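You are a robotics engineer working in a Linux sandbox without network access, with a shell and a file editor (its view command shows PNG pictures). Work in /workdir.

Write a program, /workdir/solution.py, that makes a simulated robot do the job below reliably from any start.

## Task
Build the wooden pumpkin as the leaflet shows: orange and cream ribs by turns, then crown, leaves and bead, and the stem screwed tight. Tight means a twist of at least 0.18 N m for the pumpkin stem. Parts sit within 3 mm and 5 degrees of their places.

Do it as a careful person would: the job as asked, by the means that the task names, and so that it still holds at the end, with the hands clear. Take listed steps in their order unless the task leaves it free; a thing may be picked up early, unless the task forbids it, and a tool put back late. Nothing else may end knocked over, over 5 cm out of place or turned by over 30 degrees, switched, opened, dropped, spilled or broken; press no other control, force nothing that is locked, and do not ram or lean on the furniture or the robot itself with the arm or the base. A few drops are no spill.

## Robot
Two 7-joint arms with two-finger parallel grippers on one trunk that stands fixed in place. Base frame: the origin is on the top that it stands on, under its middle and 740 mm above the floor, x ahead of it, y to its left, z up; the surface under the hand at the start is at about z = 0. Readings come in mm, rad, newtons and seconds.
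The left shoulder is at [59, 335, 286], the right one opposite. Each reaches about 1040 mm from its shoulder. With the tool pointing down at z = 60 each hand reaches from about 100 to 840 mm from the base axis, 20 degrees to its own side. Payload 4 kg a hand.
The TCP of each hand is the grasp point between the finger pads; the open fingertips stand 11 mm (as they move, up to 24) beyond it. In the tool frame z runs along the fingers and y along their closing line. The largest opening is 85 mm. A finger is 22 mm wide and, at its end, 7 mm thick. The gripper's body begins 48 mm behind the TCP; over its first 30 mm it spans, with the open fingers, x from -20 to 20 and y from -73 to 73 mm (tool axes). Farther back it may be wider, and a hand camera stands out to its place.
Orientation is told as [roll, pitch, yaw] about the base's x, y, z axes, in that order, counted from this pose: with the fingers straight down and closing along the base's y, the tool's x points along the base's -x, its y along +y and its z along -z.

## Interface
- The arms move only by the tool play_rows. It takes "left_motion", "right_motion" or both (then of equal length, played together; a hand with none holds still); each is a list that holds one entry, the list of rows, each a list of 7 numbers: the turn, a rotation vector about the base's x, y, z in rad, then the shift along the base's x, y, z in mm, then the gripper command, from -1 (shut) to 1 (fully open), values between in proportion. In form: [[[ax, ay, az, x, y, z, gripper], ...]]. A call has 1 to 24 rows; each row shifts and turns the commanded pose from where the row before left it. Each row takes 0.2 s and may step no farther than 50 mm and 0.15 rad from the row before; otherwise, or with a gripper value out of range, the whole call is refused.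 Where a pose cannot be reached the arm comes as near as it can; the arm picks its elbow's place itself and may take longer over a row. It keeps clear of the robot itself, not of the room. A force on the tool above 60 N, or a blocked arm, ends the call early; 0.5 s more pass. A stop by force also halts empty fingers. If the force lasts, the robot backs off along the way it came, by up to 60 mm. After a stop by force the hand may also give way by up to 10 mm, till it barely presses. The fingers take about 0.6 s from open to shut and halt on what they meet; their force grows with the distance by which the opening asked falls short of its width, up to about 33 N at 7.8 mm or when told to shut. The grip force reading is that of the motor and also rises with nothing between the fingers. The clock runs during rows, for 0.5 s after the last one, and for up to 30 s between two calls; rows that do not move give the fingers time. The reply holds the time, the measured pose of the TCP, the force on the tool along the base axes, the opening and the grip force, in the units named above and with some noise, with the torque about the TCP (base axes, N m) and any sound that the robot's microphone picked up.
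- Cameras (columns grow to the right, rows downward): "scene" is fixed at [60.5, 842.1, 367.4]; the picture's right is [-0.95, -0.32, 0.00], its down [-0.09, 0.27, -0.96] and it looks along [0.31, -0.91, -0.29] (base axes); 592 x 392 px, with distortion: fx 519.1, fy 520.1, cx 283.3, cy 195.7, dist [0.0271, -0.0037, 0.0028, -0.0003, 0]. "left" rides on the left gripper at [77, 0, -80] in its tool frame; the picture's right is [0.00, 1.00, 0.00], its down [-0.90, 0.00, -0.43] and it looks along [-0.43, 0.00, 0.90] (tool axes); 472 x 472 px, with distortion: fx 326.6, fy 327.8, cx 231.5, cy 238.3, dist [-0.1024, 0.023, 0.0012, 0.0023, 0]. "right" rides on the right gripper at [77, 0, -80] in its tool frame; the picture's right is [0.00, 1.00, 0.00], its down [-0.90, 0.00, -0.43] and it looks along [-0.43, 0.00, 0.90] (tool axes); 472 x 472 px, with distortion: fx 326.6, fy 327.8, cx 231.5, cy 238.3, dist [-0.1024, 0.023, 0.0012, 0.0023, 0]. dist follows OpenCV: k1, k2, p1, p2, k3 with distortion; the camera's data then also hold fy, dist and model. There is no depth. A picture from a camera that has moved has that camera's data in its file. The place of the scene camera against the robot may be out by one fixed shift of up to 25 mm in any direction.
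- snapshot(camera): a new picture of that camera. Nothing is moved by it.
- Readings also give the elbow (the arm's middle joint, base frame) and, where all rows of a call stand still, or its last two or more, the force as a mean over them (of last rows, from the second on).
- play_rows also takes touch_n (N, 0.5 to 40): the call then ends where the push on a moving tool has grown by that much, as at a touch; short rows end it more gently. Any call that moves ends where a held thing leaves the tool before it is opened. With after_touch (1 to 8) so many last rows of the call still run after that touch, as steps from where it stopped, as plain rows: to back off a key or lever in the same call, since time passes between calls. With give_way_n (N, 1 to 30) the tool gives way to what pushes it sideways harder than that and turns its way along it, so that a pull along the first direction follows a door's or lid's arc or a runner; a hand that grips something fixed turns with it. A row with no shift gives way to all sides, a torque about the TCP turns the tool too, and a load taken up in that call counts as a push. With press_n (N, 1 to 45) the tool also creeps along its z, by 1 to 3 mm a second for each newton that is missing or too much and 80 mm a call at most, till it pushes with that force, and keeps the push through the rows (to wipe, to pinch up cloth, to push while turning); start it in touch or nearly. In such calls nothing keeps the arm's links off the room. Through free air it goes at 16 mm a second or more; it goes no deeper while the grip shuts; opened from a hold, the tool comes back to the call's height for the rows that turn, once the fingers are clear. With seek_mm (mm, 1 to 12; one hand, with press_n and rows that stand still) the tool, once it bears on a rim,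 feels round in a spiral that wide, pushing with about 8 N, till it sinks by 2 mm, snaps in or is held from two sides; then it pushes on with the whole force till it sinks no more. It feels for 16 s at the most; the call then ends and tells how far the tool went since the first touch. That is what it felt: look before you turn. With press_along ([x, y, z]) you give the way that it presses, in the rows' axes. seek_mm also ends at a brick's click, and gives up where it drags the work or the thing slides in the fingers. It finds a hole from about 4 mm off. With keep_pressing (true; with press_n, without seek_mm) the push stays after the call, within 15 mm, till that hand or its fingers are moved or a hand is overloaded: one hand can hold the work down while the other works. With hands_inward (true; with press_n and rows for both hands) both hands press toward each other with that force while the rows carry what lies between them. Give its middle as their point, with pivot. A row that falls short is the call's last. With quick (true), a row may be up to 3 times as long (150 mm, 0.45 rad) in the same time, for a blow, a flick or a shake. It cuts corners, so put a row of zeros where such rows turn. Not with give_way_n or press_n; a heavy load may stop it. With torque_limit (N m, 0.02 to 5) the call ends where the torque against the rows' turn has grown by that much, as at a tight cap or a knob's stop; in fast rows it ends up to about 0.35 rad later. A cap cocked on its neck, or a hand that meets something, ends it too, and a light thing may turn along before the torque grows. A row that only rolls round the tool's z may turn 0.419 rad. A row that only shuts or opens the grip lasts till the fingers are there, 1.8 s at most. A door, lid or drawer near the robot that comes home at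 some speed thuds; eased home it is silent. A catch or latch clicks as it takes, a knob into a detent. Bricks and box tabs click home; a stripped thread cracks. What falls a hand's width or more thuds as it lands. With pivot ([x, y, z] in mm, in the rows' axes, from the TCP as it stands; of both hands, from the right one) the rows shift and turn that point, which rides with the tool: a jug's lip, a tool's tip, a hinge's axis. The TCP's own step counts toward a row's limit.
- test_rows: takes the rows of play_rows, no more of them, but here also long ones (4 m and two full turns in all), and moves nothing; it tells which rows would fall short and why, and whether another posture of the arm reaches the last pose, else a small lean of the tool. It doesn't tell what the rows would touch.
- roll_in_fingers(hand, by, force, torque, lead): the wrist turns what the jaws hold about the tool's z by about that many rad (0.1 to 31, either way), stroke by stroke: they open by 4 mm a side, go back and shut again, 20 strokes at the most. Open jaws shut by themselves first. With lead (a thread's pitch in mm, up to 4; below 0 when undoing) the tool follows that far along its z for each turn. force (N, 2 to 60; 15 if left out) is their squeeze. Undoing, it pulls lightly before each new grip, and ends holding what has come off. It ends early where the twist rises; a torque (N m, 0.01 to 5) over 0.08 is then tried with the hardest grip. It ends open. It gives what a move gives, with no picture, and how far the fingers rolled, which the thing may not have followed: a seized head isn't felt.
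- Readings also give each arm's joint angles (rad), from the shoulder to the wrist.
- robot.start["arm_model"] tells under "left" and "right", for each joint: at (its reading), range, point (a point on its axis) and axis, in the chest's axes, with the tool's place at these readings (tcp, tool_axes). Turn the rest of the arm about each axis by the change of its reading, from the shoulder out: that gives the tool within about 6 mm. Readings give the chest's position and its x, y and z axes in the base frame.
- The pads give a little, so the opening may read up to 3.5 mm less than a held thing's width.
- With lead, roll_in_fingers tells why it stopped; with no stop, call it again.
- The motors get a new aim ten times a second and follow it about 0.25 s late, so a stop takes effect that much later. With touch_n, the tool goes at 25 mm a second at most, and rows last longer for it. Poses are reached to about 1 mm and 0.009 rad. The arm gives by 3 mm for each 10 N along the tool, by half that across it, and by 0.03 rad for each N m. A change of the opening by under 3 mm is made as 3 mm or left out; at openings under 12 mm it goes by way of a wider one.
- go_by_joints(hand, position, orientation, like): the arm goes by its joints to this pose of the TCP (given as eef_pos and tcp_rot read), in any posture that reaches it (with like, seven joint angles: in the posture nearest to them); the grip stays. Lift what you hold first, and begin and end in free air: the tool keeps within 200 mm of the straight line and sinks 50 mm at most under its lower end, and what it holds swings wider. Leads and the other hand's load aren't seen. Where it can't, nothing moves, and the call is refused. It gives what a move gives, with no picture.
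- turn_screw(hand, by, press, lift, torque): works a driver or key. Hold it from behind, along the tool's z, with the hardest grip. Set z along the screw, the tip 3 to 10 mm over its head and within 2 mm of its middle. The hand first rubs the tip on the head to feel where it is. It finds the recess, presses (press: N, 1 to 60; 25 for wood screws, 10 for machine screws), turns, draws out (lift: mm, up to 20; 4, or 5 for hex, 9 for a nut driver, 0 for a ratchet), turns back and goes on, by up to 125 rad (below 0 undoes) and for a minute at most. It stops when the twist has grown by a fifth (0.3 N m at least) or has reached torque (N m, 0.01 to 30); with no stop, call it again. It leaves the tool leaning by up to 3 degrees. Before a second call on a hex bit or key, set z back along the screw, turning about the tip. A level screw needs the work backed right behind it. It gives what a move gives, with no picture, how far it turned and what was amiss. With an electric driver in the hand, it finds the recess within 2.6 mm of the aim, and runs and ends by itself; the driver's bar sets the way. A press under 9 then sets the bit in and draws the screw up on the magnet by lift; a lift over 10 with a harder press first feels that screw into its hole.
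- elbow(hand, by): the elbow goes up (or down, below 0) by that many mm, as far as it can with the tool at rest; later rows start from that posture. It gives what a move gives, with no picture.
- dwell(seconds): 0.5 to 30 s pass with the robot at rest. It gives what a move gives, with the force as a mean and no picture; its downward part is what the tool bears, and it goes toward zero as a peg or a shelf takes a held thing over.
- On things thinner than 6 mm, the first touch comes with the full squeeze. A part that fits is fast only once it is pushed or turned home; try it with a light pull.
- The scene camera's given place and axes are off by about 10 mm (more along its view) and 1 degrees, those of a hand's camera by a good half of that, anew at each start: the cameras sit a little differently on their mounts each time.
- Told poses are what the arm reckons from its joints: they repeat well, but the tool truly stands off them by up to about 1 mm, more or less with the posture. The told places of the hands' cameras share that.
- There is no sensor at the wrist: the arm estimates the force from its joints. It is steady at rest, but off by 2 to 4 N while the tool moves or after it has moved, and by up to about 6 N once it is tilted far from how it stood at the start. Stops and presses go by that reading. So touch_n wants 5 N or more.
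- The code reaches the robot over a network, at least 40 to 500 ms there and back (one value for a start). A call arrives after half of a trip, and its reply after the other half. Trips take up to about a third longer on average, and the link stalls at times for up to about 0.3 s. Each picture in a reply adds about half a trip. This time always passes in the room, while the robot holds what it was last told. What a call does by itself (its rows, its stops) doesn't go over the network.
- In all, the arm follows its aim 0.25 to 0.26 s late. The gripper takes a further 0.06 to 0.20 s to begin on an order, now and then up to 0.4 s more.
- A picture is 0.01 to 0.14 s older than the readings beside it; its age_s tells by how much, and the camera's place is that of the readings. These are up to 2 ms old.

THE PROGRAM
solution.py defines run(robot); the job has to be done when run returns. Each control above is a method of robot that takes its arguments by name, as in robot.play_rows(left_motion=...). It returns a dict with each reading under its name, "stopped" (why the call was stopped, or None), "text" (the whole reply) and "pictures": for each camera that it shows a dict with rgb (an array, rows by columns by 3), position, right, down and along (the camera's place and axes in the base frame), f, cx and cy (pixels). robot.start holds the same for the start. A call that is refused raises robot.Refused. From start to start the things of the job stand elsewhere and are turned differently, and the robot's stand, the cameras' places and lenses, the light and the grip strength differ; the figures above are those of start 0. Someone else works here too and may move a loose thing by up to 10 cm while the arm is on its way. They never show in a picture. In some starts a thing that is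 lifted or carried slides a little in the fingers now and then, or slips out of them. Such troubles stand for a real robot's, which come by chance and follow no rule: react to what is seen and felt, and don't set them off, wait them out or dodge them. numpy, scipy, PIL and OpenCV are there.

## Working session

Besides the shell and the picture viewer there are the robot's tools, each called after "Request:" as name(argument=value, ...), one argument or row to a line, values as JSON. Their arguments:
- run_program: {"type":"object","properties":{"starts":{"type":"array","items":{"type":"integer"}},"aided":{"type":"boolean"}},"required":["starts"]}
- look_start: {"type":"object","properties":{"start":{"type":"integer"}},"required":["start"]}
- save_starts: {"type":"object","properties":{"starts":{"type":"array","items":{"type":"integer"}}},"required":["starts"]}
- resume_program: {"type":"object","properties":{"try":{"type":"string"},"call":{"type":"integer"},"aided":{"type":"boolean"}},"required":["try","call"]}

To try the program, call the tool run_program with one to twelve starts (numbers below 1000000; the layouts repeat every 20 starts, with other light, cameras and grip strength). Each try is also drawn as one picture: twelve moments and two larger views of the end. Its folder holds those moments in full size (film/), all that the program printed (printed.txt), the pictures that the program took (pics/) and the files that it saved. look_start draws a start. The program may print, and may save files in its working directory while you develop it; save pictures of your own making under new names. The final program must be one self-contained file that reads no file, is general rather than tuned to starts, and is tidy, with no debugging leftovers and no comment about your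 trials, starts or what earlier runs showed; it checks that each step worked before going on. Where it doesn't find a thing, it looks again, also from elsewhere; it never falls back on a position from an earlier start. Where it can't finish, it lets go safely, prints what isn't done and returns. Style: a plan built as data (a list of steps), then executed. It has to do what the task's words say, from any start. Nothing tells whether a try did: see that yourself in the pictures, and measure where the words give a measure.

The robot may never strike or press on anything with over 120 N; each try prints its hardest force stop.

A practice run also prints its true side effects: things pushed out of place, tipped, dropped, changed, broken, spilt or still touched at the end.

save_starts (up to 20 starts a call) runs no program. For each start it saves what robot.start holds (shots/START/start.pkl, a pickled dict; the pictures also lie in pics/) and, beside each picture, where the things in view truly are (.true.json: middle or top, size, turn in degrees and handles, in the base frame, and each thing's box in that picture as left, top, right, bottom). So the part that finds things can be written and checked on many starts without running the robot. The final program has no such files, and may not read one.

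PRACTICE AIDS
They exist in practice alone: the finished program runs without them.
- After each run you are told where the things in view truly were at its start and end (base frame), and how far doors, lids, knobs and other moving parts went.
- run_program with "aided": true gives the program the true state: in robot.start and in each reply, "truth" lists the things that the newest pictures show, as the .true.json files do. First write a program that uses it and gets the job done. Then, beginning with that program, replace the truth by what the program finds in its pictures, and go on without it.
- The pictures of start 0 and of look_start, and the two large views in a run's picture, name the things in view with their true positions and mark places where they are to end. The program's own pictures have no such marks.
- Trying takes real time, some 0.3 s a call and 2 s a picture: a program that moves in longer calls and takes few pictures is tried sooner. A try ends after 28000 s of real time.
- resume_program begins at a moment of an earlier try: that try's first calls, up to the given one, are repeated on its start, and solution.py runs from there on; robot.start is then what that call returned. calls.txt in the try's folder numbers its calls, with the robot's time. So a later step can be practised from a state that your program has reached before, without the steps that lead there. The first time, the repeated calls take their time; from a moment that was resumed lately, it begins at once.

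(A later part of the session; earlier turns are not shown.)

```bash
cd /workdir; cat src/d_finding.py src/d_finding_loose.py src/e_arm.py
```

```text
# ------------------------------------------------------------------ finding things by colour, as seen from above

# Colours against that of the bench top (see shades), each with how far it strays.
COLOURS = {
    "bench": ((0.0, 0.0, -0.15), (0.035, 0.04, 0.45)),
    "paper": ((0.13, 0.04, 0.4), (0.06, 0.07, 0.3)),
    "walnut": ((0.3, -0.1, -0.42), (0.08, 0.1, 0.4)),
    "bark": ((0.3, -0.11, -0.75), (0.1, 0.1, 0.35)),
    "beech": ((0.23, -0.16, 0.0), (0.07, 0.08, 0.45)),
    "cream": ((0.17, -0.08, 0.05), (0.05, 0.07, 0.45)),
    "orange": ((0.72, -0.52, -0.6), (0.2, 0.22, 0.5)),
    "yellow": ((0.3, -0.6, 0.0), (0.1, 0.2, 0.4)),
    "green": ((-0.04, -0.16, -0.35), (0.04, 0.05, 0.3)),
}
CELL = 4.0
GRID = np.stack(np.meshgrid(np.arange(-500, 1000, CELL), np.arange(-1000, 1000, CELL), [0.0]), -1)[:, :, 0]


def shades(view):
    """For each pixel the logarithms of red over green, of blue over green, and of green."""
    red, green, blue = np.log(view.blurred() + 4).transpose(2, 0, 1)
    return np.dstack([red - green, blue - green, green])


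def bench_tint(views):
    """The shade of the bench top in one camera's pictures: what prevails in front of the robot."""
    points, samples = GRID[norm(GRID - (300, 0, 0), axis=-1) < 250], []
    for view in views:
        pixels = view.pixels(points)
        samples.append(view.sample(shades(view), pixels[None])[0][view.shows(pixels)])
    samples = np.vstack(samples)
    tint = np.median(samples, 0)
    for _ in range(4):
        tint = np.median(samples[norm((samples - tint)[:, :2], axis=1) < 0.08], 0)
    return tint


def likeness(view, colours):
    """For each pixel, from 0 to 1, how well it matches one of these colours."""
    shade = shades(view) - view.hand.tint
    return np.max([0 * shade[..., 0], *(np.exp(-(((shade - middle) / spread) ** 2).sum(-1) ** 2 / 16)
                                        for middle, spread in map(COLOURS.get, colours))], 0)


def covered(view, known):
    """Which pixels show one of these shapes, or nearly."""
    mask = np.zeros(view.rgb.shape[:2], np.uint8)
    for shape, pose in known:
        for solid in shape.solids:
            rings = np.int32(view.pixels(carry(pose @ solid.frame, solid.rings())))
            sides = np.stack([rings[:-1], rings[1:], np.roll(rings[1:], 1, 1), np.roll(rings[:-1], 1, 1)], 2)
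            for face in (rings[0], rings[-1], *sides.reshape(-1, 4, 2)):
                if face.min() > -1000:
                    cv2.fillPoly(mask, [face], 1)
    return cv2.dilate(mask, np.ones((3, 3))) > 0


def colour_votes(view, colours, known):
    """For each pixel a vote (1: one of these colours, -1: the bench top) and its weight, nil where a known thing is."""
    vote = likeness(view, colours) - likeness(view, ["bench"])
    return np.float32(np.dstack([vote, 0.3 + 0.7 * np.abs(vote)]) * ~covered(view, [*known, view.fingers])[..., None])


def from_above(views, votes, height):
    """What the votes come to over each cell of the grid at this height, and their weight. Near pictures count more."""
    points, total = GRID + (0, 0, height), np.zeros((2, *GRID.shape[:2]), np.float32)
    for view, image in zip(views, votes):
        pixels = view.pixels(points)
        nearness = view.shows(pixels) * (500 / norm(points - view.pose[:3, 3], axis=-1)) ** 2
        total += nearness * view.sample(image, pixels).transpose(2, 0, 1)
    return total[0] / (total[1] + 0.1), total[1]


def bench_outline(views):
    """The corners of the bench top, anticlockwise."""
    bare = from_above(views, [colour_votes(view, [], []) for view in views], 0)[0] < -0.3
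    bare = cv2.morphologyEx(np.uint8(bare), cv2.MORPH_OPEN, np.ones((7, 7)))
    return anticlockwise(cv2.boxPoints(cv2.minAreaRect(np.float32(GRID[bare > 0, :2]))))


def sides_of(corners):
    """For each side of a convex outline its outward normal and its distance from the origin."""
    outward = unit(np.roll(corners, -1, 0) - corners)[:, ::-1] * [1, -1]
    return np.column_stack([outward, np.zeros(len(corners)), (corners * outward).sum(1)])


def depth_within(corners, points):
    sides = sides_of(corners)
    return (sides[:, 3] - points @ sides[:, :3].T).min(-1)


def rough_pose(layer, shape, resting, allowed):
    """The pose on the bench at which a shape is most of its colours and has most bench round it, and a score up to 1."""
    points = carry(resting, shape.points)
    reach, top = norm(points[:, :2], axis=1).max(), points[:, 2].max()
    gap = 2 + 0.06 * top
    half = int((reach + 3 * gap + 8) / CELL) + 1
    cells = CELL * np.stack(np.meshgrid(*[np.arange(-half, half + 1)] * 2, [0]), -1)[:, :, 0]
    heights = np.arange(min(10, top / 2), min(top, 140), 40)
    distances = np.array([shape.distance(resting, cells + (0, 0, z)) for z in heights])
    ring = np.abs(distances.min(0) - 2 * gap - 4) < gap + 4
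    if shape is LEAFLET:  # it hides the bench beside and behind it
        ring &= cells[..., 0] < 0
    stencils, best = np.float32([-1.0 * ring / ring.sum(), *((distances < 0) / (distances < 0).sum())]), (-1.0, None)
    images = [np.minimum(layer(0), allowed), *(np.where(allowed > 0, layer(z), -1) for z in heights)]
    for yaw in range(0, 360, 360 if shape in ROUND else 10):
        matrix = cv2.getRotationMatrix2D((half, half), -yaw, 1)
        around, *layers = (cv2.filter2D(image, -1, cv2.warpAffine(stencil, matrix, stencil.shape))
                           for image, stencil in zip(images, stencils))
        score = np.sqrt(np.maximum(around, 0) * np.maximum(sum(layers), 0)) * allowed
        if score.max() > best[0]:
            best = score.max(), flat(*GRID.reshape(-1, 3)[score.argmax(), :2], radians(yaw)) @ resting
    return best


def snug_pose(views, votes, shape, pose, known):
    """Shifts and turns a pose till the shape's outline parts its colours from the bench. Gives a score and the pose."""
    size = norm(shape.high - shape.middle)
    for reach in size * np.array([0.3, 0.15, 0.15, 0.07, 0.03]):
        poses, scores = nearby_poses(pose, shape.middle, reach, (shape not in ROUND) * 1.5 * reach / size, 3), 0.0
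        for view, image in zip(views, votes):
            point, normal, rim = visible_edges(view, shape, pose, known)
            if (~rim).sum() > 10:
                scale = view.focal[0] / norm(carry(pose, shape.middle) - view.pose[:3, 3])
                blur, every = max(1.5, 0.3 * reach * scale), 1 + len(point) // 150
                image = cv2.GaussianBlur(image[..., 0], (0, 0), blur)
                steps = steps_across(view, image, poses, point[~rim][::every], blur * normal[~rim][::every])
                scores = scores - steps.sum(1) * every * scale
        pose = poses[np.argmax(scores)] if np.any(scores) else pose
    return np.max(scores), pose


def likely_pose(views, shape, colours, restings, known, allowed):
    """Where a thing most likely rests on the bench, by its colours. Gives a score up to 1 and the pose."""
    votes = [colour_votes(view, colours, known) for view in views]
    layer = lru_cache(lambda height: from_above(views, votes, height)[0])
    rough = [rough_pose(layer, shape, resting, allowed) for resting in restings]
    poses = [pivoted(pose, shape.middle, yaw) for _, pose in rough for yaw in (0, np.pi)[:1 if shape in (*ROUND, LEAFLET) else 2]]
    snug = [snug_pose(views, votes, shape, pose, known) for pose in poses]
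    return max(score for score, _ in rough), max(snug, key=lambda scored: scored[0])[1]


# ------------------------------------------------------------------ finding a part that lies anyhow

SPACE = np.stack(np.mgrid[-200:201:CELL, -200:201:CELL, -1:200:CELL], -1)


def stray_votes(view, colours, others):
    """For each pixel: 1 for these colours, -1 for the bench top. Other things (colours, shape, pose) account for theirs."""
    own, bench = likeness(view, colours), likeness(view, ["bench"])
    for shown, shape, pose in [*others, (COLOURS, *view.fingers)]:
        there = covered(view, [(shape, pose)])
        if there.any():
            own, bench = np.maximum(own - there * likeness(view, shown), 0), bench * ~there
    return cv2.GaussianBlur(np.float32(own - bench), (0, 0), 1.0)


def filled(views, votes, points):
    """How far the pictures agree that the part is at each of these points, up to 1. Low points are the likelier ones."""
    total, weight = 0.0, 0.6
    for view, image in zip(views, votes):
        pixels = view.pixels(points.reshape(len(points), -1, 3))
        nearness = view.shows(pixels) * np.minimum(330 / norm(points - view.pose[:3, 3], axis=-1), 1.2).reshape(len(points), -1) ** 2
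        vote = view.sample(image, pixels)
        total, weight = total + nearness * np.minimum(vote, 2 * vote), weight + nearness
    return (total / weight).reshape(points.shape[:-1]) - points[..., 2] / 700


def loose_poses(field, corner, shape):
    """The few poses, found by chance and climbing, at which a shape best fills a field over SPACE; and the best one's score."""
    chance = np.random.default_rng(0)
    inner = chance.uniform(shape.low, shape.high, (3000, 3))
    inner = inner[shape.distance(np.eye(4), inner) < -1][:60] - shape.middle
    size = norm(inner, axis=1).max()
    seeds = corner + CELL * np.argwhere(field >= 0.5 * field.max() - 0.01)
    turns = Rotation.random(30000, random_state=chance)
    middles = chance.choice(seeds, len(turns)) - turns.apply(chance.choice(inner, len(turns)))

    def scores(turns, middles, image):
        cells = (inner @ turns.as_matrix().transpose(0, 2, 1) + middles[:, None] - corner) / CELL
        return map_coordinates(image, cells.T, order=1, cval=-1).mean(0)

    for reach, count in ((6, 400), (4, 200), (3, 100), (2, 60), (1, 60)):
        image = gaussian_filter(np.maximum(field, -0.5 / reach), (reach - 1) / CELL)
        best = np.argsort(-scores(turns, middles, image))[:count]
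        turns, middles = turns[best], middles[best]
        for _ in range(8):
            parents = np.repeat(np.arange(count), 12)
            steps = chance.normal(size=(len(parents), 6)) * reach * np.tile(np.linspace(0, 1, 12), count)[:, None]
            turns, middles = Rotation.from_rotvec(steps[:, 3:] / size) * turns[parents], middles[parents] + steps[:, :3]
            found = scores(turns, middles, image).reshape(count, 12)
            best = 12 * np.arange(count) + found.argmax(1)
            turns, middles = turns[best], middles[best]
    poses = []
    for k in np.argsort(-found.max(1)):
        pose = shift(*middles[k]) @ turn(*turns[k].as_rotvec()) @ shift(*-shape.middle)
        if len(poses) < 4 and all(shape.distance(other, carry(pose, shape.points)).max() > 5 for other in poses):
            poses.append(pose)
    return found.max(), poses


def right_way_up(thing, pose):
    """Of the poses in which a part looks the same, the one that is most like its first way of resting."""
    if thing.shape is RIB:
        return pose
    alike = [turn(z=k * FLATS) for k in range(6)] if thing.shape is STEM else [np.eye(4), shift(z=thing.shape.high[2]) @ turn(x=np.pi)]
    return max((pose @ change for change in alike), key=lambda variant: variant[2, :3] @ thing.restings[0][2, :3])


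def levelled(thing, pose):
    """The pose tipped about the part's middle till the part lies as it would on a flat top."""
    up = max((pose[:3, :3] @ resting[2, :3] for resting in thing.restings), key=lambda up: up[2])
    middle, tip = carry(pose, thing.shape.middle), unit(np.cross(up, (0, 0, 1))) * np.arccos(min(up[2], 1))
    return shift(*middle) @ turn(*tip) @ shift(*-middle) @ pose

# ------------------------------------------------------------------ arms, obstacles and free ways

class Arm:
    """The kinematics of one arm. Postures are planned with the elbow straight above the arm's line."""

    def __init__(self, model, chest):
        rest, points, axes = chest.copy(), [], []
        for angle, point, axis in zip(model["at"], np.array(model["point"]), unit(np.array(model["axis"]))):
            points.append(carry(rest, point))
            axes.append(rest[:3, :3] @ axis)
            rest = rest @ shift(*point) @ turn(*(-angle * axis)) @ shift(*-point)
        self.shoulder = np.append(points[0][:2], points[1][2])
        self.lengths = np.diff([points[1][2], points[3][2], points[5][2], carry(rest, model["tcp"])[2]])
        self.signs = np.sign(np.sum(axes, axis=1))
        self.tool_turn = np.eye(4)
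        self.tool_turn[:3, :3] = Rotation.from_matrix(rest[:3, :3] @ np.transpose(model["tool_axes"])).as_matrix()
        self.low, self.high = np.sort(np.array(model["range"]) * self.signs[:, None], axis=1).T
        self.low[3], self.low[5] = 0.3, 0.2

    def forward(self, joints):
        """Tool poses, elbows and wrists for a stack of postures."""
        upper = Rotation.from_euler("ZYZ", joints[:, :3])
        lower = upper * Rotation.from_euler("YZ", joints[:, 3:5])
        hand = lower * Rotation.from_euler("YZ", joints[:, 5:])
        elbow = self.shoulder + upper.apply([0, 0, self.lengths[0]])
        wrist = elbow + lower.apply([0, 0, self.lengths[1]])
        poses = np.tile(np.eye(4), (len(joints), 1, 1))
        poses[:, :3, :3] = hand.as_matrix()
        poses[:, :3, 3] = wrist + hand.apply([0, 0, self.lengths[2]])
        return poses @ self.tool_turn, elbow, wrist

    def inverse(self, poses):
        """Postures for a stack of tool poses, and how many rad each keeps from the joints' ends."""
        upper, lower, hand = self.lengths
        reach = poses[:, :3, 3] - hand * poses[:, :3, 2] - self.shoulder
        cosine = ((reach ** 2).sum(1) - upper ** 2 - lower ** 2) / (2 * upper * lower)
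        bend = np.arccos(np.clip(cosine, -1, 1))
        heading = np.arctan2(reach[:, 1], reach[:, 0])
        lean = (np.arctan2(norm(reach[:, :2], axis=1), reach[:, 2])
                - np.arctan2(lower * np.sin(bend), upper + lower * np.cos(bend)))
        forearm = Rotation.from_euler("ZY", np.column_stack([heading, lean + bend])).as_matrix()
        rest = forearm.transpose(0, 2, 1) @ poses[:, :3, :3] @ self.tool_turn[:3, :3].T
        joints = np.column_stack([heading, lean, 0 * lean, bend, np.arctan2(rest[:, 1, 2], rest[:, 0, 2]),
                                  np.arccos(np.clip(rest[:, 2, 2], -1, 1)), np.arctan2(rest[:, 2, 1], -rest[:, 2, 0])])
        return joints, self.slack(joints)

    def slack(self, joints):
        return (np.minimum(joints - self.low, self.high - joints) - [0.2, 0, 0, 0, 0.3, 0.02, 0.15]).min(-1)

    def links(self, joints):
        """Tool poses, and the middles of balls (LINK_RADII) that cover the arm from the shoulder on."""
        poses, elbow, wrist = self.forward(joints)
        flange = poses[:, :3, 3] - 200 * poses[:, :3, 2]
        spans = [(self.shoulder, elbow, 8), (elbow, wrist, 6), (wrist, flange, 3)]
        return poses, np.stack([a + (b - a) * k / n for a, b, n in spans for k in range(1, n + 1)], 1)


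LINK_RADII = np.array([52.0] * 7 + [60.0] + [50.0] * 5 + [52.0] + [42.0] * 3)
NO_POINTS = np.zeros((0, 3))

# What is around an arm: shapes with their poses, and the links of the other arm.
Around = namedtuple("Around", "shapes links")


class Thing:
    """Something on the bench. Its place is its pose on its support: the bench (None), a thing or a hand."""

    def __init__(self, name, shape, colours, grasps=(), restings=(np.eye(4),)):
        self.name, self.shape, self.colours, self.grasps, self.restings = name, shape, colours, grasps, restings
        self.place = self.support = self.seat = None
        self.misses = 0

    def put(self, place, support=None):
        self.place, self.support = place, support

    @property
    def pose(self):
        if self.place is None or self.support is None:
            return self.place
        return None if self.support.pose is None else self.support.pose @ self.place

    @property
    def middle(self):
        return carry(self.pose, self.shape.middle)


class Room:
    """What the arms must keep clear of."""

    def __init__(self, arms, things):
        self.things = things
        self.fixed = [(TRUNK, np.eye(4))] + [(Shape(Solid(circle(49, 16), [0, arm.shoulder[2] + 50])),
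                                              shift(*arm.shoulder[:2])) for arm in arms]
        self.bench, self.wall, self.unsure = None, None, []

    def on(self, support):
        return [thing for thing in self.things if thing.support is support]

    def placed(self, without=()):
        """Shapes and poses of the things that stand at a known place."""
        return [(thing.shape, thing.pose) for thing in self.things if thing.pose is not None
                and thing not in without and (thing.support is None or thing.support in self.things)]

    def whole(self, thing):
        """The shape of a thing together with all that sits on it."""
        if not self.on(thing):
            return thing.shape
        return Shape(*thing.shape.solids,
                     *(solid.moved(part.place) for part in self.on(thing) for solid in part.shape.solids))

    def distance(self, points, obstacles, within):
        """Distance of points from the obstacles and the wall."""
        result = np.full(points.shape[:-1], 1e3) if self.wall is None else self.wall[3] - points @ self.wall[:3]
        low, high = points.reshape(-1, 3).min(0), points.reshape(-1, 3).max(0)
        for shape, pose in obstacles:
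            middle = carry(pose, shape.middle)
            if norm(middle - np.clip(middle, low, high)) < norm(shape.high - shape.middle) + within:
                result = np.minimum(result, shape.distance(pose, points, within))
        return result

    def clearance(self, arm, joints, width, around, load=NO_POINTS):
        """The room round arm, hand and the load's points in each of these postures; big parts must leave more."""
        poses, links = arm.links(joints)
        hand = hand_shape(round(width)).points
        spare = np.append(np.interp(-hand[:, 2], [0, 45, 110], [0, 3, 8]), np.zeros(len(load)))
        points = carry(poses, np.vstack([hand, load]))
        elbow, wrist = links[:, 7] - arm.shoulder, links[:, 13] - arm.shoulder
        stray = np.minimum(0.62 * norm(elbow[:, :2], axis=1), 0.75 * norm(np.cross(elbow, unit(wrist)), axis=1))
        rooms = [points[..., 2] + 8 - 2 * spare,
                 self.distance(points, around.shapes, 40) - spare,
                 self.distance(points, self.fixed, 40) - 6,
                 norm(points[:, ::5, None] - links[:, None, :6], axis=-1) - LINK_RADII[0] - 5,
                 np.minimum(self.distance(links, around.shapes, 100), links[..., 2]) - LINK_RADII - 12,
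                 self.distance(links[:, 3:], self.fixed, 100) - LINK_RADII[3:] - 10,
                 self.distance(links[:, 7], [], 0) - stray - LINK_RADII[7],
                 norm(points[:, ::5, None] - around.links, axis=-1) - LINK_RADII - 22,
                 norm(links[:, :, None] - around.links, axis=-1) - LINK_RADII - LINK_RADII[:, None] - 25]
        return np.min([room.reshape(len(joints), -1).min(1) for room in rooms], 0)


def joint_way(start, end):
    """How far it is between postures, each joint counting by how much it swings the hand."""
    return norm((end - start) * [1.5, 1.5, 1, 1.2, 1, 1, 0.4], axis=-1)


def joint_line(start, end, step=0.06):
    return np.linspace(start, end, 2 + int(joint_way(start, end) / step))


def pose_line(corners, step=12.0):
    """Poses along straight lines through these corner poses."""
    poses = [corners[0]]
    for start, end in zip(corners, corners[1:]):
        rotation, way = turn_between(start, end), end[:3, 3] - start[:3, 3]
        count = 1 + int(max(norm(way) / step, norm(rotation) / 0.08))
        for part in np.arange(1, count + 1) / count:
            pose = turn(*(part * rotation)) @ start
            pose[:3, 3] = start[:3, 3] + part * way
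            poses.append(pose)
    return np.array(poses)


def stopovers(arm, start, goal):
    """Postures that a way may lead through: round both ends, near the line between them and high over it.

    Most are picked by chance, so that a second search may find what the first has missed.
    """
    generator = np.random.default_rng()
    poses, _, wrists = arm.forward(np.array([start, goal]))
    raised = [shift(*(pull * (arm.shoulder - wrist)[:2]), up) @ pose @ shift(z=-back)
              for pose, wrist in zip(poses, wrists) for pull in (0.0, 0.15, -0.15)
              for up, back in ((70, 0), (0, 70), (150, 0), (70, 90), (260, 0))]
    beside = [shift(*way, 35) @ pose for pose in poses for way in circle(55, 6)]
    beside += [shift(*generator.normal((0, 0, 50), 22)) @ pose @ turn(*generator.normal(0, 0.08, 3))
               for pose in poses for _ in range(16)]
    joints, slack = arm.inverse(np.array(raised + beside))
    chance = generator.uniform(size=(60, 7))
    high = start + (goal - start) * chance[:, :1]
    near = high[::2] + (chance[1::2] - 0.5) * [0.5, 0.5, 0, 0.5, 0.5, 0.5, 0.8]
    high[:, 0] += 1.4 * (chance[:, 1] - 0.5)
    high[:, 1] = chance[:, 2] * 0.9 - 0.3
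    high[:, 3] = 1.1 + 0.9 * chance[:, 3] - 0.8 * high[:, 1]
    high[:, 4] *= chance[:, 4]
    high[:, 5] = np.minimum(np.pi - high[:, 1] - high[:, 3], 1.9)
    high[:, 6] = start[6] + (goal - start)[6] * chance[:, 6]
    return np.vstack([joints[slack > 0], near[arm.slack(near) > 0], high[arm.slack(high) > 0]])


def free_way(arm, start, goal, clearance, margin):
    """Corner postures of a clear way between two postures, or None. Near its ends it may have less room."""
    corners = np.vstack([start, goal, stopovers(arm, start, goal)])
    first, last = clearance(corners[:2]) - 1.5

    def clear(joints):
        needed = np.minimum(first + 25 * joint_way(start, joints), last + 25 * joint_way(goal, joints))
        return clearance(joints) > np.minimum(needed, margin)

    @lru_cache(maxsize=None)
    def passable(one, other):
        line = joint_line(corners[one], corners[other])
        return all(clear(line[k::4]).all() for k in (2, 0, 1, 3) if k < len(line))

    if passable(0, 1):
        return [start, goal]
    corners = corners[clear(corners)]
    lengths = joint_way(corners[:, None], corners) + 0.3
    for _ in range(400):
        before, route = dijkstra(lengths, indices=1, return_predecessors=True)[1], [0]
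        if before[0] < 0:
            break
        while route[-1] != 1:
            route.append(before[route[-1]])
        blocked = next((leg for leg in zip(route, route[1:]) if not passable(*leg)), None)
        if blocked is None:
            return list(corners[route])
        lengths[blocked] = lengths[blocked[::-1]] = np.inf
    return None
```

```bash
cd /workdir; cat src/f_grasps.py src/g_hand.py src/h_moving.py
```

```text
# ------------------------------------------------------------------ ways to hold each part

# A grasp: the tool's pose in the part's frame, the opening before and the width in the grip, a cost,
# and whether a part that is held like this can be fitted to the pumpkin.
Grasp = namedtuple("Grasp", "pose opening width cost fits")
DOWN = np.diag([-1.0, 1.0, -1.0, 1.0])
LEANS = (0, 10, -10, 20, -20, 30, -30, 40, -40)

# Points on the middle of a rib's band, each with the band's slope there in degrees and its width.
RIB_STATIONS = [(50, 28.5, 8, 25), (63.2, 37.3, 35, 21), (75.7, 48.9, 51, 21), (84.4, 64.6, 70, 21), (88.2, 85.5, 90, 21),
                (84.8, 105.5, 109, 21), (76, 121.4, 129, 21.5), (53, 132, 180, 22), (25.1, 123.7, 0, 21)]

# How a rib and the stem lie on the bench.
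RIB_LYING = [shift(z=3) @ turn(x=side * np.pi / 2) @ shift(-68, 0, -80) for side in (1, -1)]
STEM_LYING = shift(z=13) @ turn(y=radians(94)) @ shift(z=-22.5)


def edge_grasp(pose, x, y, heading, width, lean, flip, cost=0.0, fits=True):
    """Takes a thing that lies at this pose by its edges, around the point x, y, fingertips just off the top."""
    lean = radians(lean)
    corner = shift(x, y, 1.0) @ turn(z=heading) @ shift(x=-np.clip(12 * lean, -2, 2)) @ turn(y=lean)
    tool = corner @ shift(x=-np.clip(40 * lean, -8.5, 8.5)) @ DOWN @ shift(z=-fingertip(width)) @ flip
    return Grasp(inv(pose) @ tool, min(85, width + 20), width, cost + (lean / 0.3) ** 2, fits)


def face_grasp(x, z, lean, flip, depth, cost, fits):
    """Takes a rib by its faces, leaning in its plane, with the fingertips so deep past the point x, z."""
    tool = shift(x, 0, z) @ turn(y=radians(lean)) @ DOWN @ shift(z=depth - fingertip(6)) @ flip
    return Grasp(tool, 20, 6, cost, fits)


@lru_cache(maxsize=None)
def rib_grasps():
    """By the faces at the top of the arch; or, to pass it on, anywhere along the band by its faces or its edges."""
    grasps = [face_grasp(68, 126, lean, flip, 12.3, (lean / 20) ** 2 + 1.5 * (flip is FLIPS[0]), True)
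              for lean in (0, 10, -10, 20, -20, 30, 40) for flip in FLIPS]
    for x, z, slope, width in RIB_STATIONS:
        on_arch = slope > 120
        for lean, flip in itertools.product(range(0, 360, 20), FLIPS):
            grasp = face_grasp(x, z, lean, flip, 5, 1 + 3 * on_arch, False)
            if min(hand_shape(20).distance(grasp.pose @ shift(z=-back), RIB.points).min() for back in (0, 40, 80)) > 6:
                grasps.append(grasp)
        for pose in RIB_LYING:
            along = pose[:3, :3] @ [np.cos(radians(slope)), 0, np.sin(radians(slope))]
            point, heading = carry(pose, (x, 0, z))[:2], np.arctan2(along[1], along[0])
            grasps += [edge_grasp(pose, *point, heading, width, lean, flip, 1 + 3 * on_arch, False)
                       for lean in LEANS for flip in FLIPS]
    return grasps


def disc_grasps(width):
    return [edge_grasp(np.eye(4), 0, 0, radians(heading), width, lean, FLIPS[0])
            for heading in range(0, 360, 12) for lean in (*LEANS, 50, -50)]


def leaf_grasps(shape):
    """Across the eye, where the rod can't tip it; or, only to move it, across the blade or end to end."""
    outline = shape.solids[0].outline
    widest = outline[outline[:, 1].argmax()]
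    holds = [(-2, 0, 26, 0.0, True), (widest[0] - 2, 0, 2 * widest[1], 0.0, False)]
    holds += [(shape.middle[0], np.pi / 2, np.ptp(outline[:, 0]), 2.0, False)] * int(np.ptp(outline[:, 0]) < 70)
    return [edge_grasp(np.eye(4), x, 0, heading, width, lean, flip, cost + 1.5 * fits * (flip is FLIPS[0]), fits)
            for x, heading, width, cost, fits in holds for lean in LEANS for flip in FLIPS]


def stem_grasps():
    """Along its axis, to screw it on; or from the side, leaning far enough to stand it up."""
    grasps = [Grasp(flat(0, 0, radians(heading), 24) @ DOWN @ shift(z=-fingertip(23)), 44, 23, 0.0, True)
              for heading in range(30, 360, 60)]
    return grasps + [edge_grasp(STEM_LYING, 10 - 0.17 * lean, 0, 0, 26, lean, flip, abs(lean) / 15 - (lean / 17) ** 2, False)
                     for lean in (*LEANS, 45, 50, 55, 60) for flip in FLIPS]


def rod_grasps():
    """By the smooth part of the rod."""
    return [Grasp(flat(0, 0, radians(heading), 155) @ turn(y=radians(lean)) @ DOWN @ shift(z=-8), 32, 8, (lean / 20) ** 2, False)
            for heading in range(0, 360, 30) for lean in (0, 20, -20)]


# ------------------------------------------------------------------ driving one hand

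GIVE = 0.3  # how far the arm yields to each newton


class Hand:
    """One arm with its gripper and its camera. The aim is the pose that the arm was last told to take."""

    def __init__(self, robot, side):
        self.robot, self.side = robot, side
        self.arm = Arm(robot.start["arm_model"][side], shift(*robot.start["chest position"]))
        self.outward = np.sign(self.arm.shoulder[1])
        self.load = self.grasp = None
        self.note(robot.start)
        self.aim, self.opening = self.pose, self.width
        self.camera = inv(self.pose) @ View(robot.start["pictures"][side], self).told
        self.mounting, self.calibrated = np.eye(4), False
        self.tint = self.rest = self.spare_rest = None

    def note(self, reply):
        reading = {key.partition("_")[2]: value for key, value in reply.items() if key.startswith(self.side)}
        self.pose = shift(*reading["eef_pos"])
        self.pose[:3, :3] = Rotation.from_euler("xyz", reading["tcp_rot"]).as_matrix() @ DOWN[:3, :3]
        self.width, self.joints, self.elbow = reading["width"], reading["joint angles"], np.array(reading["elbow"])
        self.force, self.moment = np.array(reading["wrist_force"]), np.array(reading["moment"])
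        self.reply = reply
        if self.load and not self.opening and (self.width < self.grasp.width / 2 or "left the tool" in str(reply["stopped"])):
            thing, self.load, self.aim = self.load, None, self.pose
            thing.put(thing.pose)
            raise Lost(thing)
        return reply["stopped"]

    @property
    def posture(self):
        return self.arm.inverse(self.pose[None])[0][0]

    def rows(self, poses):
        command = float(np.clip(self.opening / 42.5 - 1, -1, 1))
        return [[*turn_between(start, end).tolist(), *(end - start)[:3, 3].tolist(), command]
                for start, end in zip([self.aim, *poses], poses)]

    def play(self, poses, **options):
        """Goes through these poses, one a row. Tells why it stopped early, if it did."""
        for first in range(0, len(poses), 24):
            some = poses[first:first + 24]
            stopped = self.note(self.robot.play_rows(**{self.side + "_motion": [self.rows(some)]}, **options))
            if stopped:
                line = pose_line([self.aim, *some], 0.2)
                nearest = min(line, key=lambda pose: apart(pose, self.pose))
                self.aim = nearest if apart(nearest, self.pose) < 3 else self.pose
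                return stopped
            self.aim = some[-1] if apart(some[-1], self.pose) < 8 else self.pose
        return None

    def move(self, *corners, step=20.0, **options):
        return self.play(pose_line([self.aim, *corners], step)[1:], **options)

    def glide(self, *corners, **options):
        """A move that is meant to meet nothing."""
        if stopped := self.move(*corners, **options):
            raise Failed(stopped)

    def press(self, poses, force, **options):
        """Goes through these poses while it pushes down, and takes the push off again."""
        stopped = self.play(poses, press_n=force, press_along=[0, 0, -1], **options)
        self.aim = self.pose if stopped else shift(z=-GIVE * force) @ self.pose
        self.play([self.pose])

    def grip(self, opening):
        self.opening = opening
        self.play([self.aim])

    def follow(self, way):
        """Goes along straight lines in joint space through these postures."""
        poses = []
        for start, end in zip(way, way[1:]):
            line = self.arm.forward(joint_line(start, end, 0.008))[0]
            rows = np.cumsum([0] + [max(norm((b - a)[:3, 3]) / 40, norm(turn_between(a, b)) / 0.125)
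                                    for a, b in zip(line, line[1:])])
            marks = np.linspace(0, rows[-1], 2 + int(rows[-1]))
            poses += [line[np.abs(rows - mark).argmin()] for mark in marks]
        return self.play(poses)

    @property
    def twisted(self):
        """Whether the arm has strayed from the kind of posture that the plans reckon with."""
        return abs(self.joints[2]) > 1.4 or norm(self.arm.forward(self.posture[None])[1][0] - self.elbow) > 170

    def swing_to(self, pose):
        """Goes to a pose high in free air by the joints, ending with the elbow up."""
        angles = Rotation.from_matrix(pose[:3, :3] @ DOWN[:3, :3]).as_euler("xyz")
        like = self.arm.inverse(pose[None])[0][0] * self.arm.signs
        self.note(self.robot.go_by_joints(hand=self.side, position=pose[:3, 3].tolist(),
                                          orientation=angles.tolist(), like=like.tolist()))
        self.aim = pose if apart(pose, self.pose) < 5 else self.pose

    def wait(self, seconds=0.5):
        self.note(self.robot.dwell(seconds=seconds))

    def look(self):
        self.wait()
        if apart(self.aim, self.pose) > 2.5:
            self.aim = self.pose
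        return View(self.robot.snapshot(camera=self.side)["pictures"][self.side], self)


# ------------------------------------------------------------------ the shop, and moving about in it

class Shop:
    """The robot, the kit and what is known of where everything is."""

    def __init__(self, robot):
        self.robot = robot
        self.hands = [Hand(robot, side) for side in ("left", "right")]
        self.working = self.hands[0]
        things = [Thing("leaflet", LEAFLET, ["paper"]), Thing("base", BASE, ["walnut"], rod_grasps()),
                  Thing("crown", CROWN, ["walnut"], disc_grasps(66)), Thing("bead", BEAD, ["beech"], disc_grasps(28)),
                  Thing("large leaf", LARGE_LEAF, ["green"], leaf_grasps(LARGE_LEAF)),
                  Thing("small leaf", SMALL_LEAF, ["yellow"], leaf_grasps(SMALL_LEAF)),
                  Thing("stem", STEM, ["bark"], stem_grasps(), [STEM_LYING, np.eye(4)])]
        for colour, shown in (("orange", ["orange"]), ("cream", ["cream", "beech"])):
            things.append(rack := Thing(f"{colour} rack", RACK, shown))
            for number, seat in enumerate(RACK_SEATS, 1):
                things.append(rib := Thing(f"{colour} rib {number}", RIB, [colour], rib_grasps(), RIB_LYING))
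                rib.put(seat, rack)
        self.things = {thing.name: thing for thing in things}
        self.base = self.things["base"]
        self.room = Room([hand.arm for hand in self.hands], things)

    def other(self, hand):
        return self.hands[hand is self.hands[0]]

    def around(self, hand, without=(), posture=None):
        """What a hand must keep clear of. The other arm rests, unless it holds something or has a posture given."""
        other = self.other(hand)
        if posture is None:
            posture = other.posture if other.load and other.load not in without else other.rest
        (tool,), (links,) = other.arm.links(posture[None])
        shapes = self.room.placed(without) + self.room.unsure + [(hand_shape(round(other.width)), tool)]
        if other.load and other.load not in without:
            shapes.append((other.load.shape, tool @ other.load.place))
        return Around(shapes, links)


def choose_rests(shop):
    """Gives each arm a folded posture, as far to its own side as the wall allows.

    An arm that stands by the wall must not lean back, as its elbow may then swing to any side.
    As it has to rest over the work, it gets a spare posture too.
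    """
    for hand in shop.hands:
        outward, around = hand.outward, Around([], np.full((len(LINK_RADII), 3), 1e4))
        cramped = shop.room.distance(hand.arm.shoulder[None], [], 0)[0] < 260
        if cramped:
            hand.arm.low[1] = 0.06
        radius, height, enough = (340, 510, 20) if cramped else (270, 430, 35)
        poses = np.array([flat(*hand.arm.shoulder[:2], outward * radians(heading))
                          @ flat(radius, 0, outward * np.pi / 2, height) @ DOWN for heading in range(60, -66, -5)])
        postures = hand.arm.inverse(poses)[0]
        room = shop.room.clearance(hand.arm, postures, 85, around)
        hand.rest = postures[np.argmax(room > min(room.max() - 5, enough))]
        hand.spare_rest = postures[-1] if cramped else hand.rest


def carried_points(hand):
    """Points in the tool's frame that stand for the load, as it is and after sliding a little."""
    if hand.load is None:
        return np.array([[0, side * hand.width / 2, 42.0] for side in (-1, 0, 1)])
    points = carry(hand.load.place, hand.load.shape.points)
    return np.vstack([points, points[::3] + [0, 0, 10]])


def go(shop, hand, goal):
    """Takes the hand by a clear way to a posture, with the other arm where it is; if need be, by way of its rest."""
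    around, load = shop.around(hand, posture=shop.other(hand).posture), carried_points(hand)
    clearance = partial(shop.room.clearance, hand.arm, width=hand.width, around=around, load=load)
    for tries_left in (3, 2, 1, 0):
        if apart(hand.pose, hand.arm.forward(goal[None])[0][0]) < 5:
            return
        routes = ([free_way(hand.arm, *leg, clearance, margin) for leg in zip(stops, stops[1:])]
                  for stops in ([hand.posture, goal], [hand.posture, hand.rest, goal]) for margin in (20, 11, 5))
        legs = next((legs for legs in routes if all(legs)), None)
        if legs is None or not tries_left:
            raise NoWay(f"the {hand.side} hand has no clear way")
        if stopped := hand.follow(sum(legs, [])):
            raise NoWay(stopped)
        if tries_left < 3:
            hand.aim = hand.pose


def rest(shop, hand):
    go(shop, hand, hand.rest)
    if hand.twisted:
        with suppress(shop.robot.Refused):
            hand.swing_to(hand.aim)


def travel(shop, hand, pose):
    """Takes the hand to a pose. The other arm first gets out of the way, unless it holds something."""
    if shop.other(hand).load is None:
        rest(shop, shop.other(hand))
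        shop.working = hand
    if hand.twisted and hand.load is None:
        rest(shop, hand)
    go(shop, hand, hand.arm.inverse(pose[None])[0][0])


def room_along(shop, hand, corners, width, around, load=NO_POINTS):
    """The clearance of a hand that goes straight through these poses; below zero if it can't."""
    joints, slack = hand.arm.inverse(pose_line(corners, 15.0))
    if slack.min() < 0 or np.abs(np.diff(joints, axis=0)).max(initial=0) > 0.6:
        return -1.0
    return shop.room.clearance(hand.arm, joints, width, around, load).min()


def effort(hand, poses):
    """How awkward each of these poses is for the hand, infinite if it is out of reach; and the postures."""
    joints, slack = hand.arm.inverse(poses)
    stretch = norm(poses[:, :2, 3] - hand.arm.shoulder[:2], axis=1)
    lowest = carry(poses, [(102, 0, -85), (-57, 0, -86), (0, 0, -200)])[..., 2].min(1)
    cost = 4 * np.maximum(0.3 - slack, 0) + (np.maximum(stretch - 400, 0) / 200) ** 2 + 12 * np.maximum(np.abs(joints[:, 0]) - 2.1, 0)
    return np.where((slack > 0.02) & (lowest > 9), cost, np.inf), joints


VIEW_LEANS = np.array([(forward, aside) for _ in range(18) for forward in (-40, -20, 0, 20, 40) for aside in (-20, 0, 20)])
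VIEW_TURNS = np.array([turn(z=radians(20 * (k // 15))) @ turn(radians(aside), radians(forward)) @ DOWN
                       for k, (forward, aside) in enumerate(VIEW_LEANS)])


def leaning(lean=(0, 0), unlike=()):
    """The wish for a view with the tool leaning about so, and from another side than in the given views."""
    def cost(cameras):
        likeness = [np.exp(-(norm(cameras[:, :3, :3] - view.told[:3, :3], axis=(1, 2)) / 1.2) ** 2) for view in unlike]
        return norm(VIEW_LEANS - lean, axis=1) / 15 + 2.5 * sum(likeness)
    return cost


def viewpoints(shop, hand, point, distance, wish, without):
    """The best clear poses from which a hand sees a point, each with its cost."""
    cameras, poses = VIEW_TURNS @ hand.camera, VIEW_TURNS.copy()
    eyes = point - distance * cameras[:, :3, :3] @ unit(np.array([0, -0.15, 1]))
    poses[:, :3, 3] = eyes - cameras[:, :3, 3]
    costs, joints = effort(hand, poses)
    costs += wish(cameras) + 0.5 * joint_way(joints, hand.posture) + (hand is not shop.working)
    spots = point + np.array([(0, 0, 8), (25, 0, 8), (-25, 0, 8), (0, 25, 8), (0, -25, 8)])
    screens, around, found = shop.room.placed(without) + shop.room.fixed, shop.around(hand), []
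    for k in np.argsort(costs)[:np.isfinite(costs).sum()]:
        if sum(cost < costs[k] for cost, *_ in found) >= 3:
            break
        if shop.room.clearance(hand.arm, joints[k:k + 1], hand.width, around, carried_points(hand))[0] > 15:
            hidden = np.any([shape.hides(place, spots, eyes[k], 2.0) for shape, place in screens], 0).mean()
            way = shop.room.clearance(hand.arm, joint_line(hand.posture, joints[k], 0.5), hand.width, around)
            found.append((costs[k] + 6 * hidden + max(-way.min(), 0) / 25, hand, poses[k]))
    return found


def look_at(shop, point, distance, wish=leaning(), hands=None, without=()):
    """Takes a picture of a point from a clear place, with a free hand; from a little farther off if it must be."""
    for farther in (1.0, 1.2):
        options = [option for hand in hands or [hand for hand in shop.hands if hand.load is None]
                   for option in viewpoints(shop, hand, point, farther * distance, wish, without)]
        for _, hand, pose in sorted(options, key=lambda option: option[0])[:3]:
            with suppress(NoWay):
                travel(shop, hand, pose)
                return hand.look()
    raise NoWay("no hand can look there")
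```

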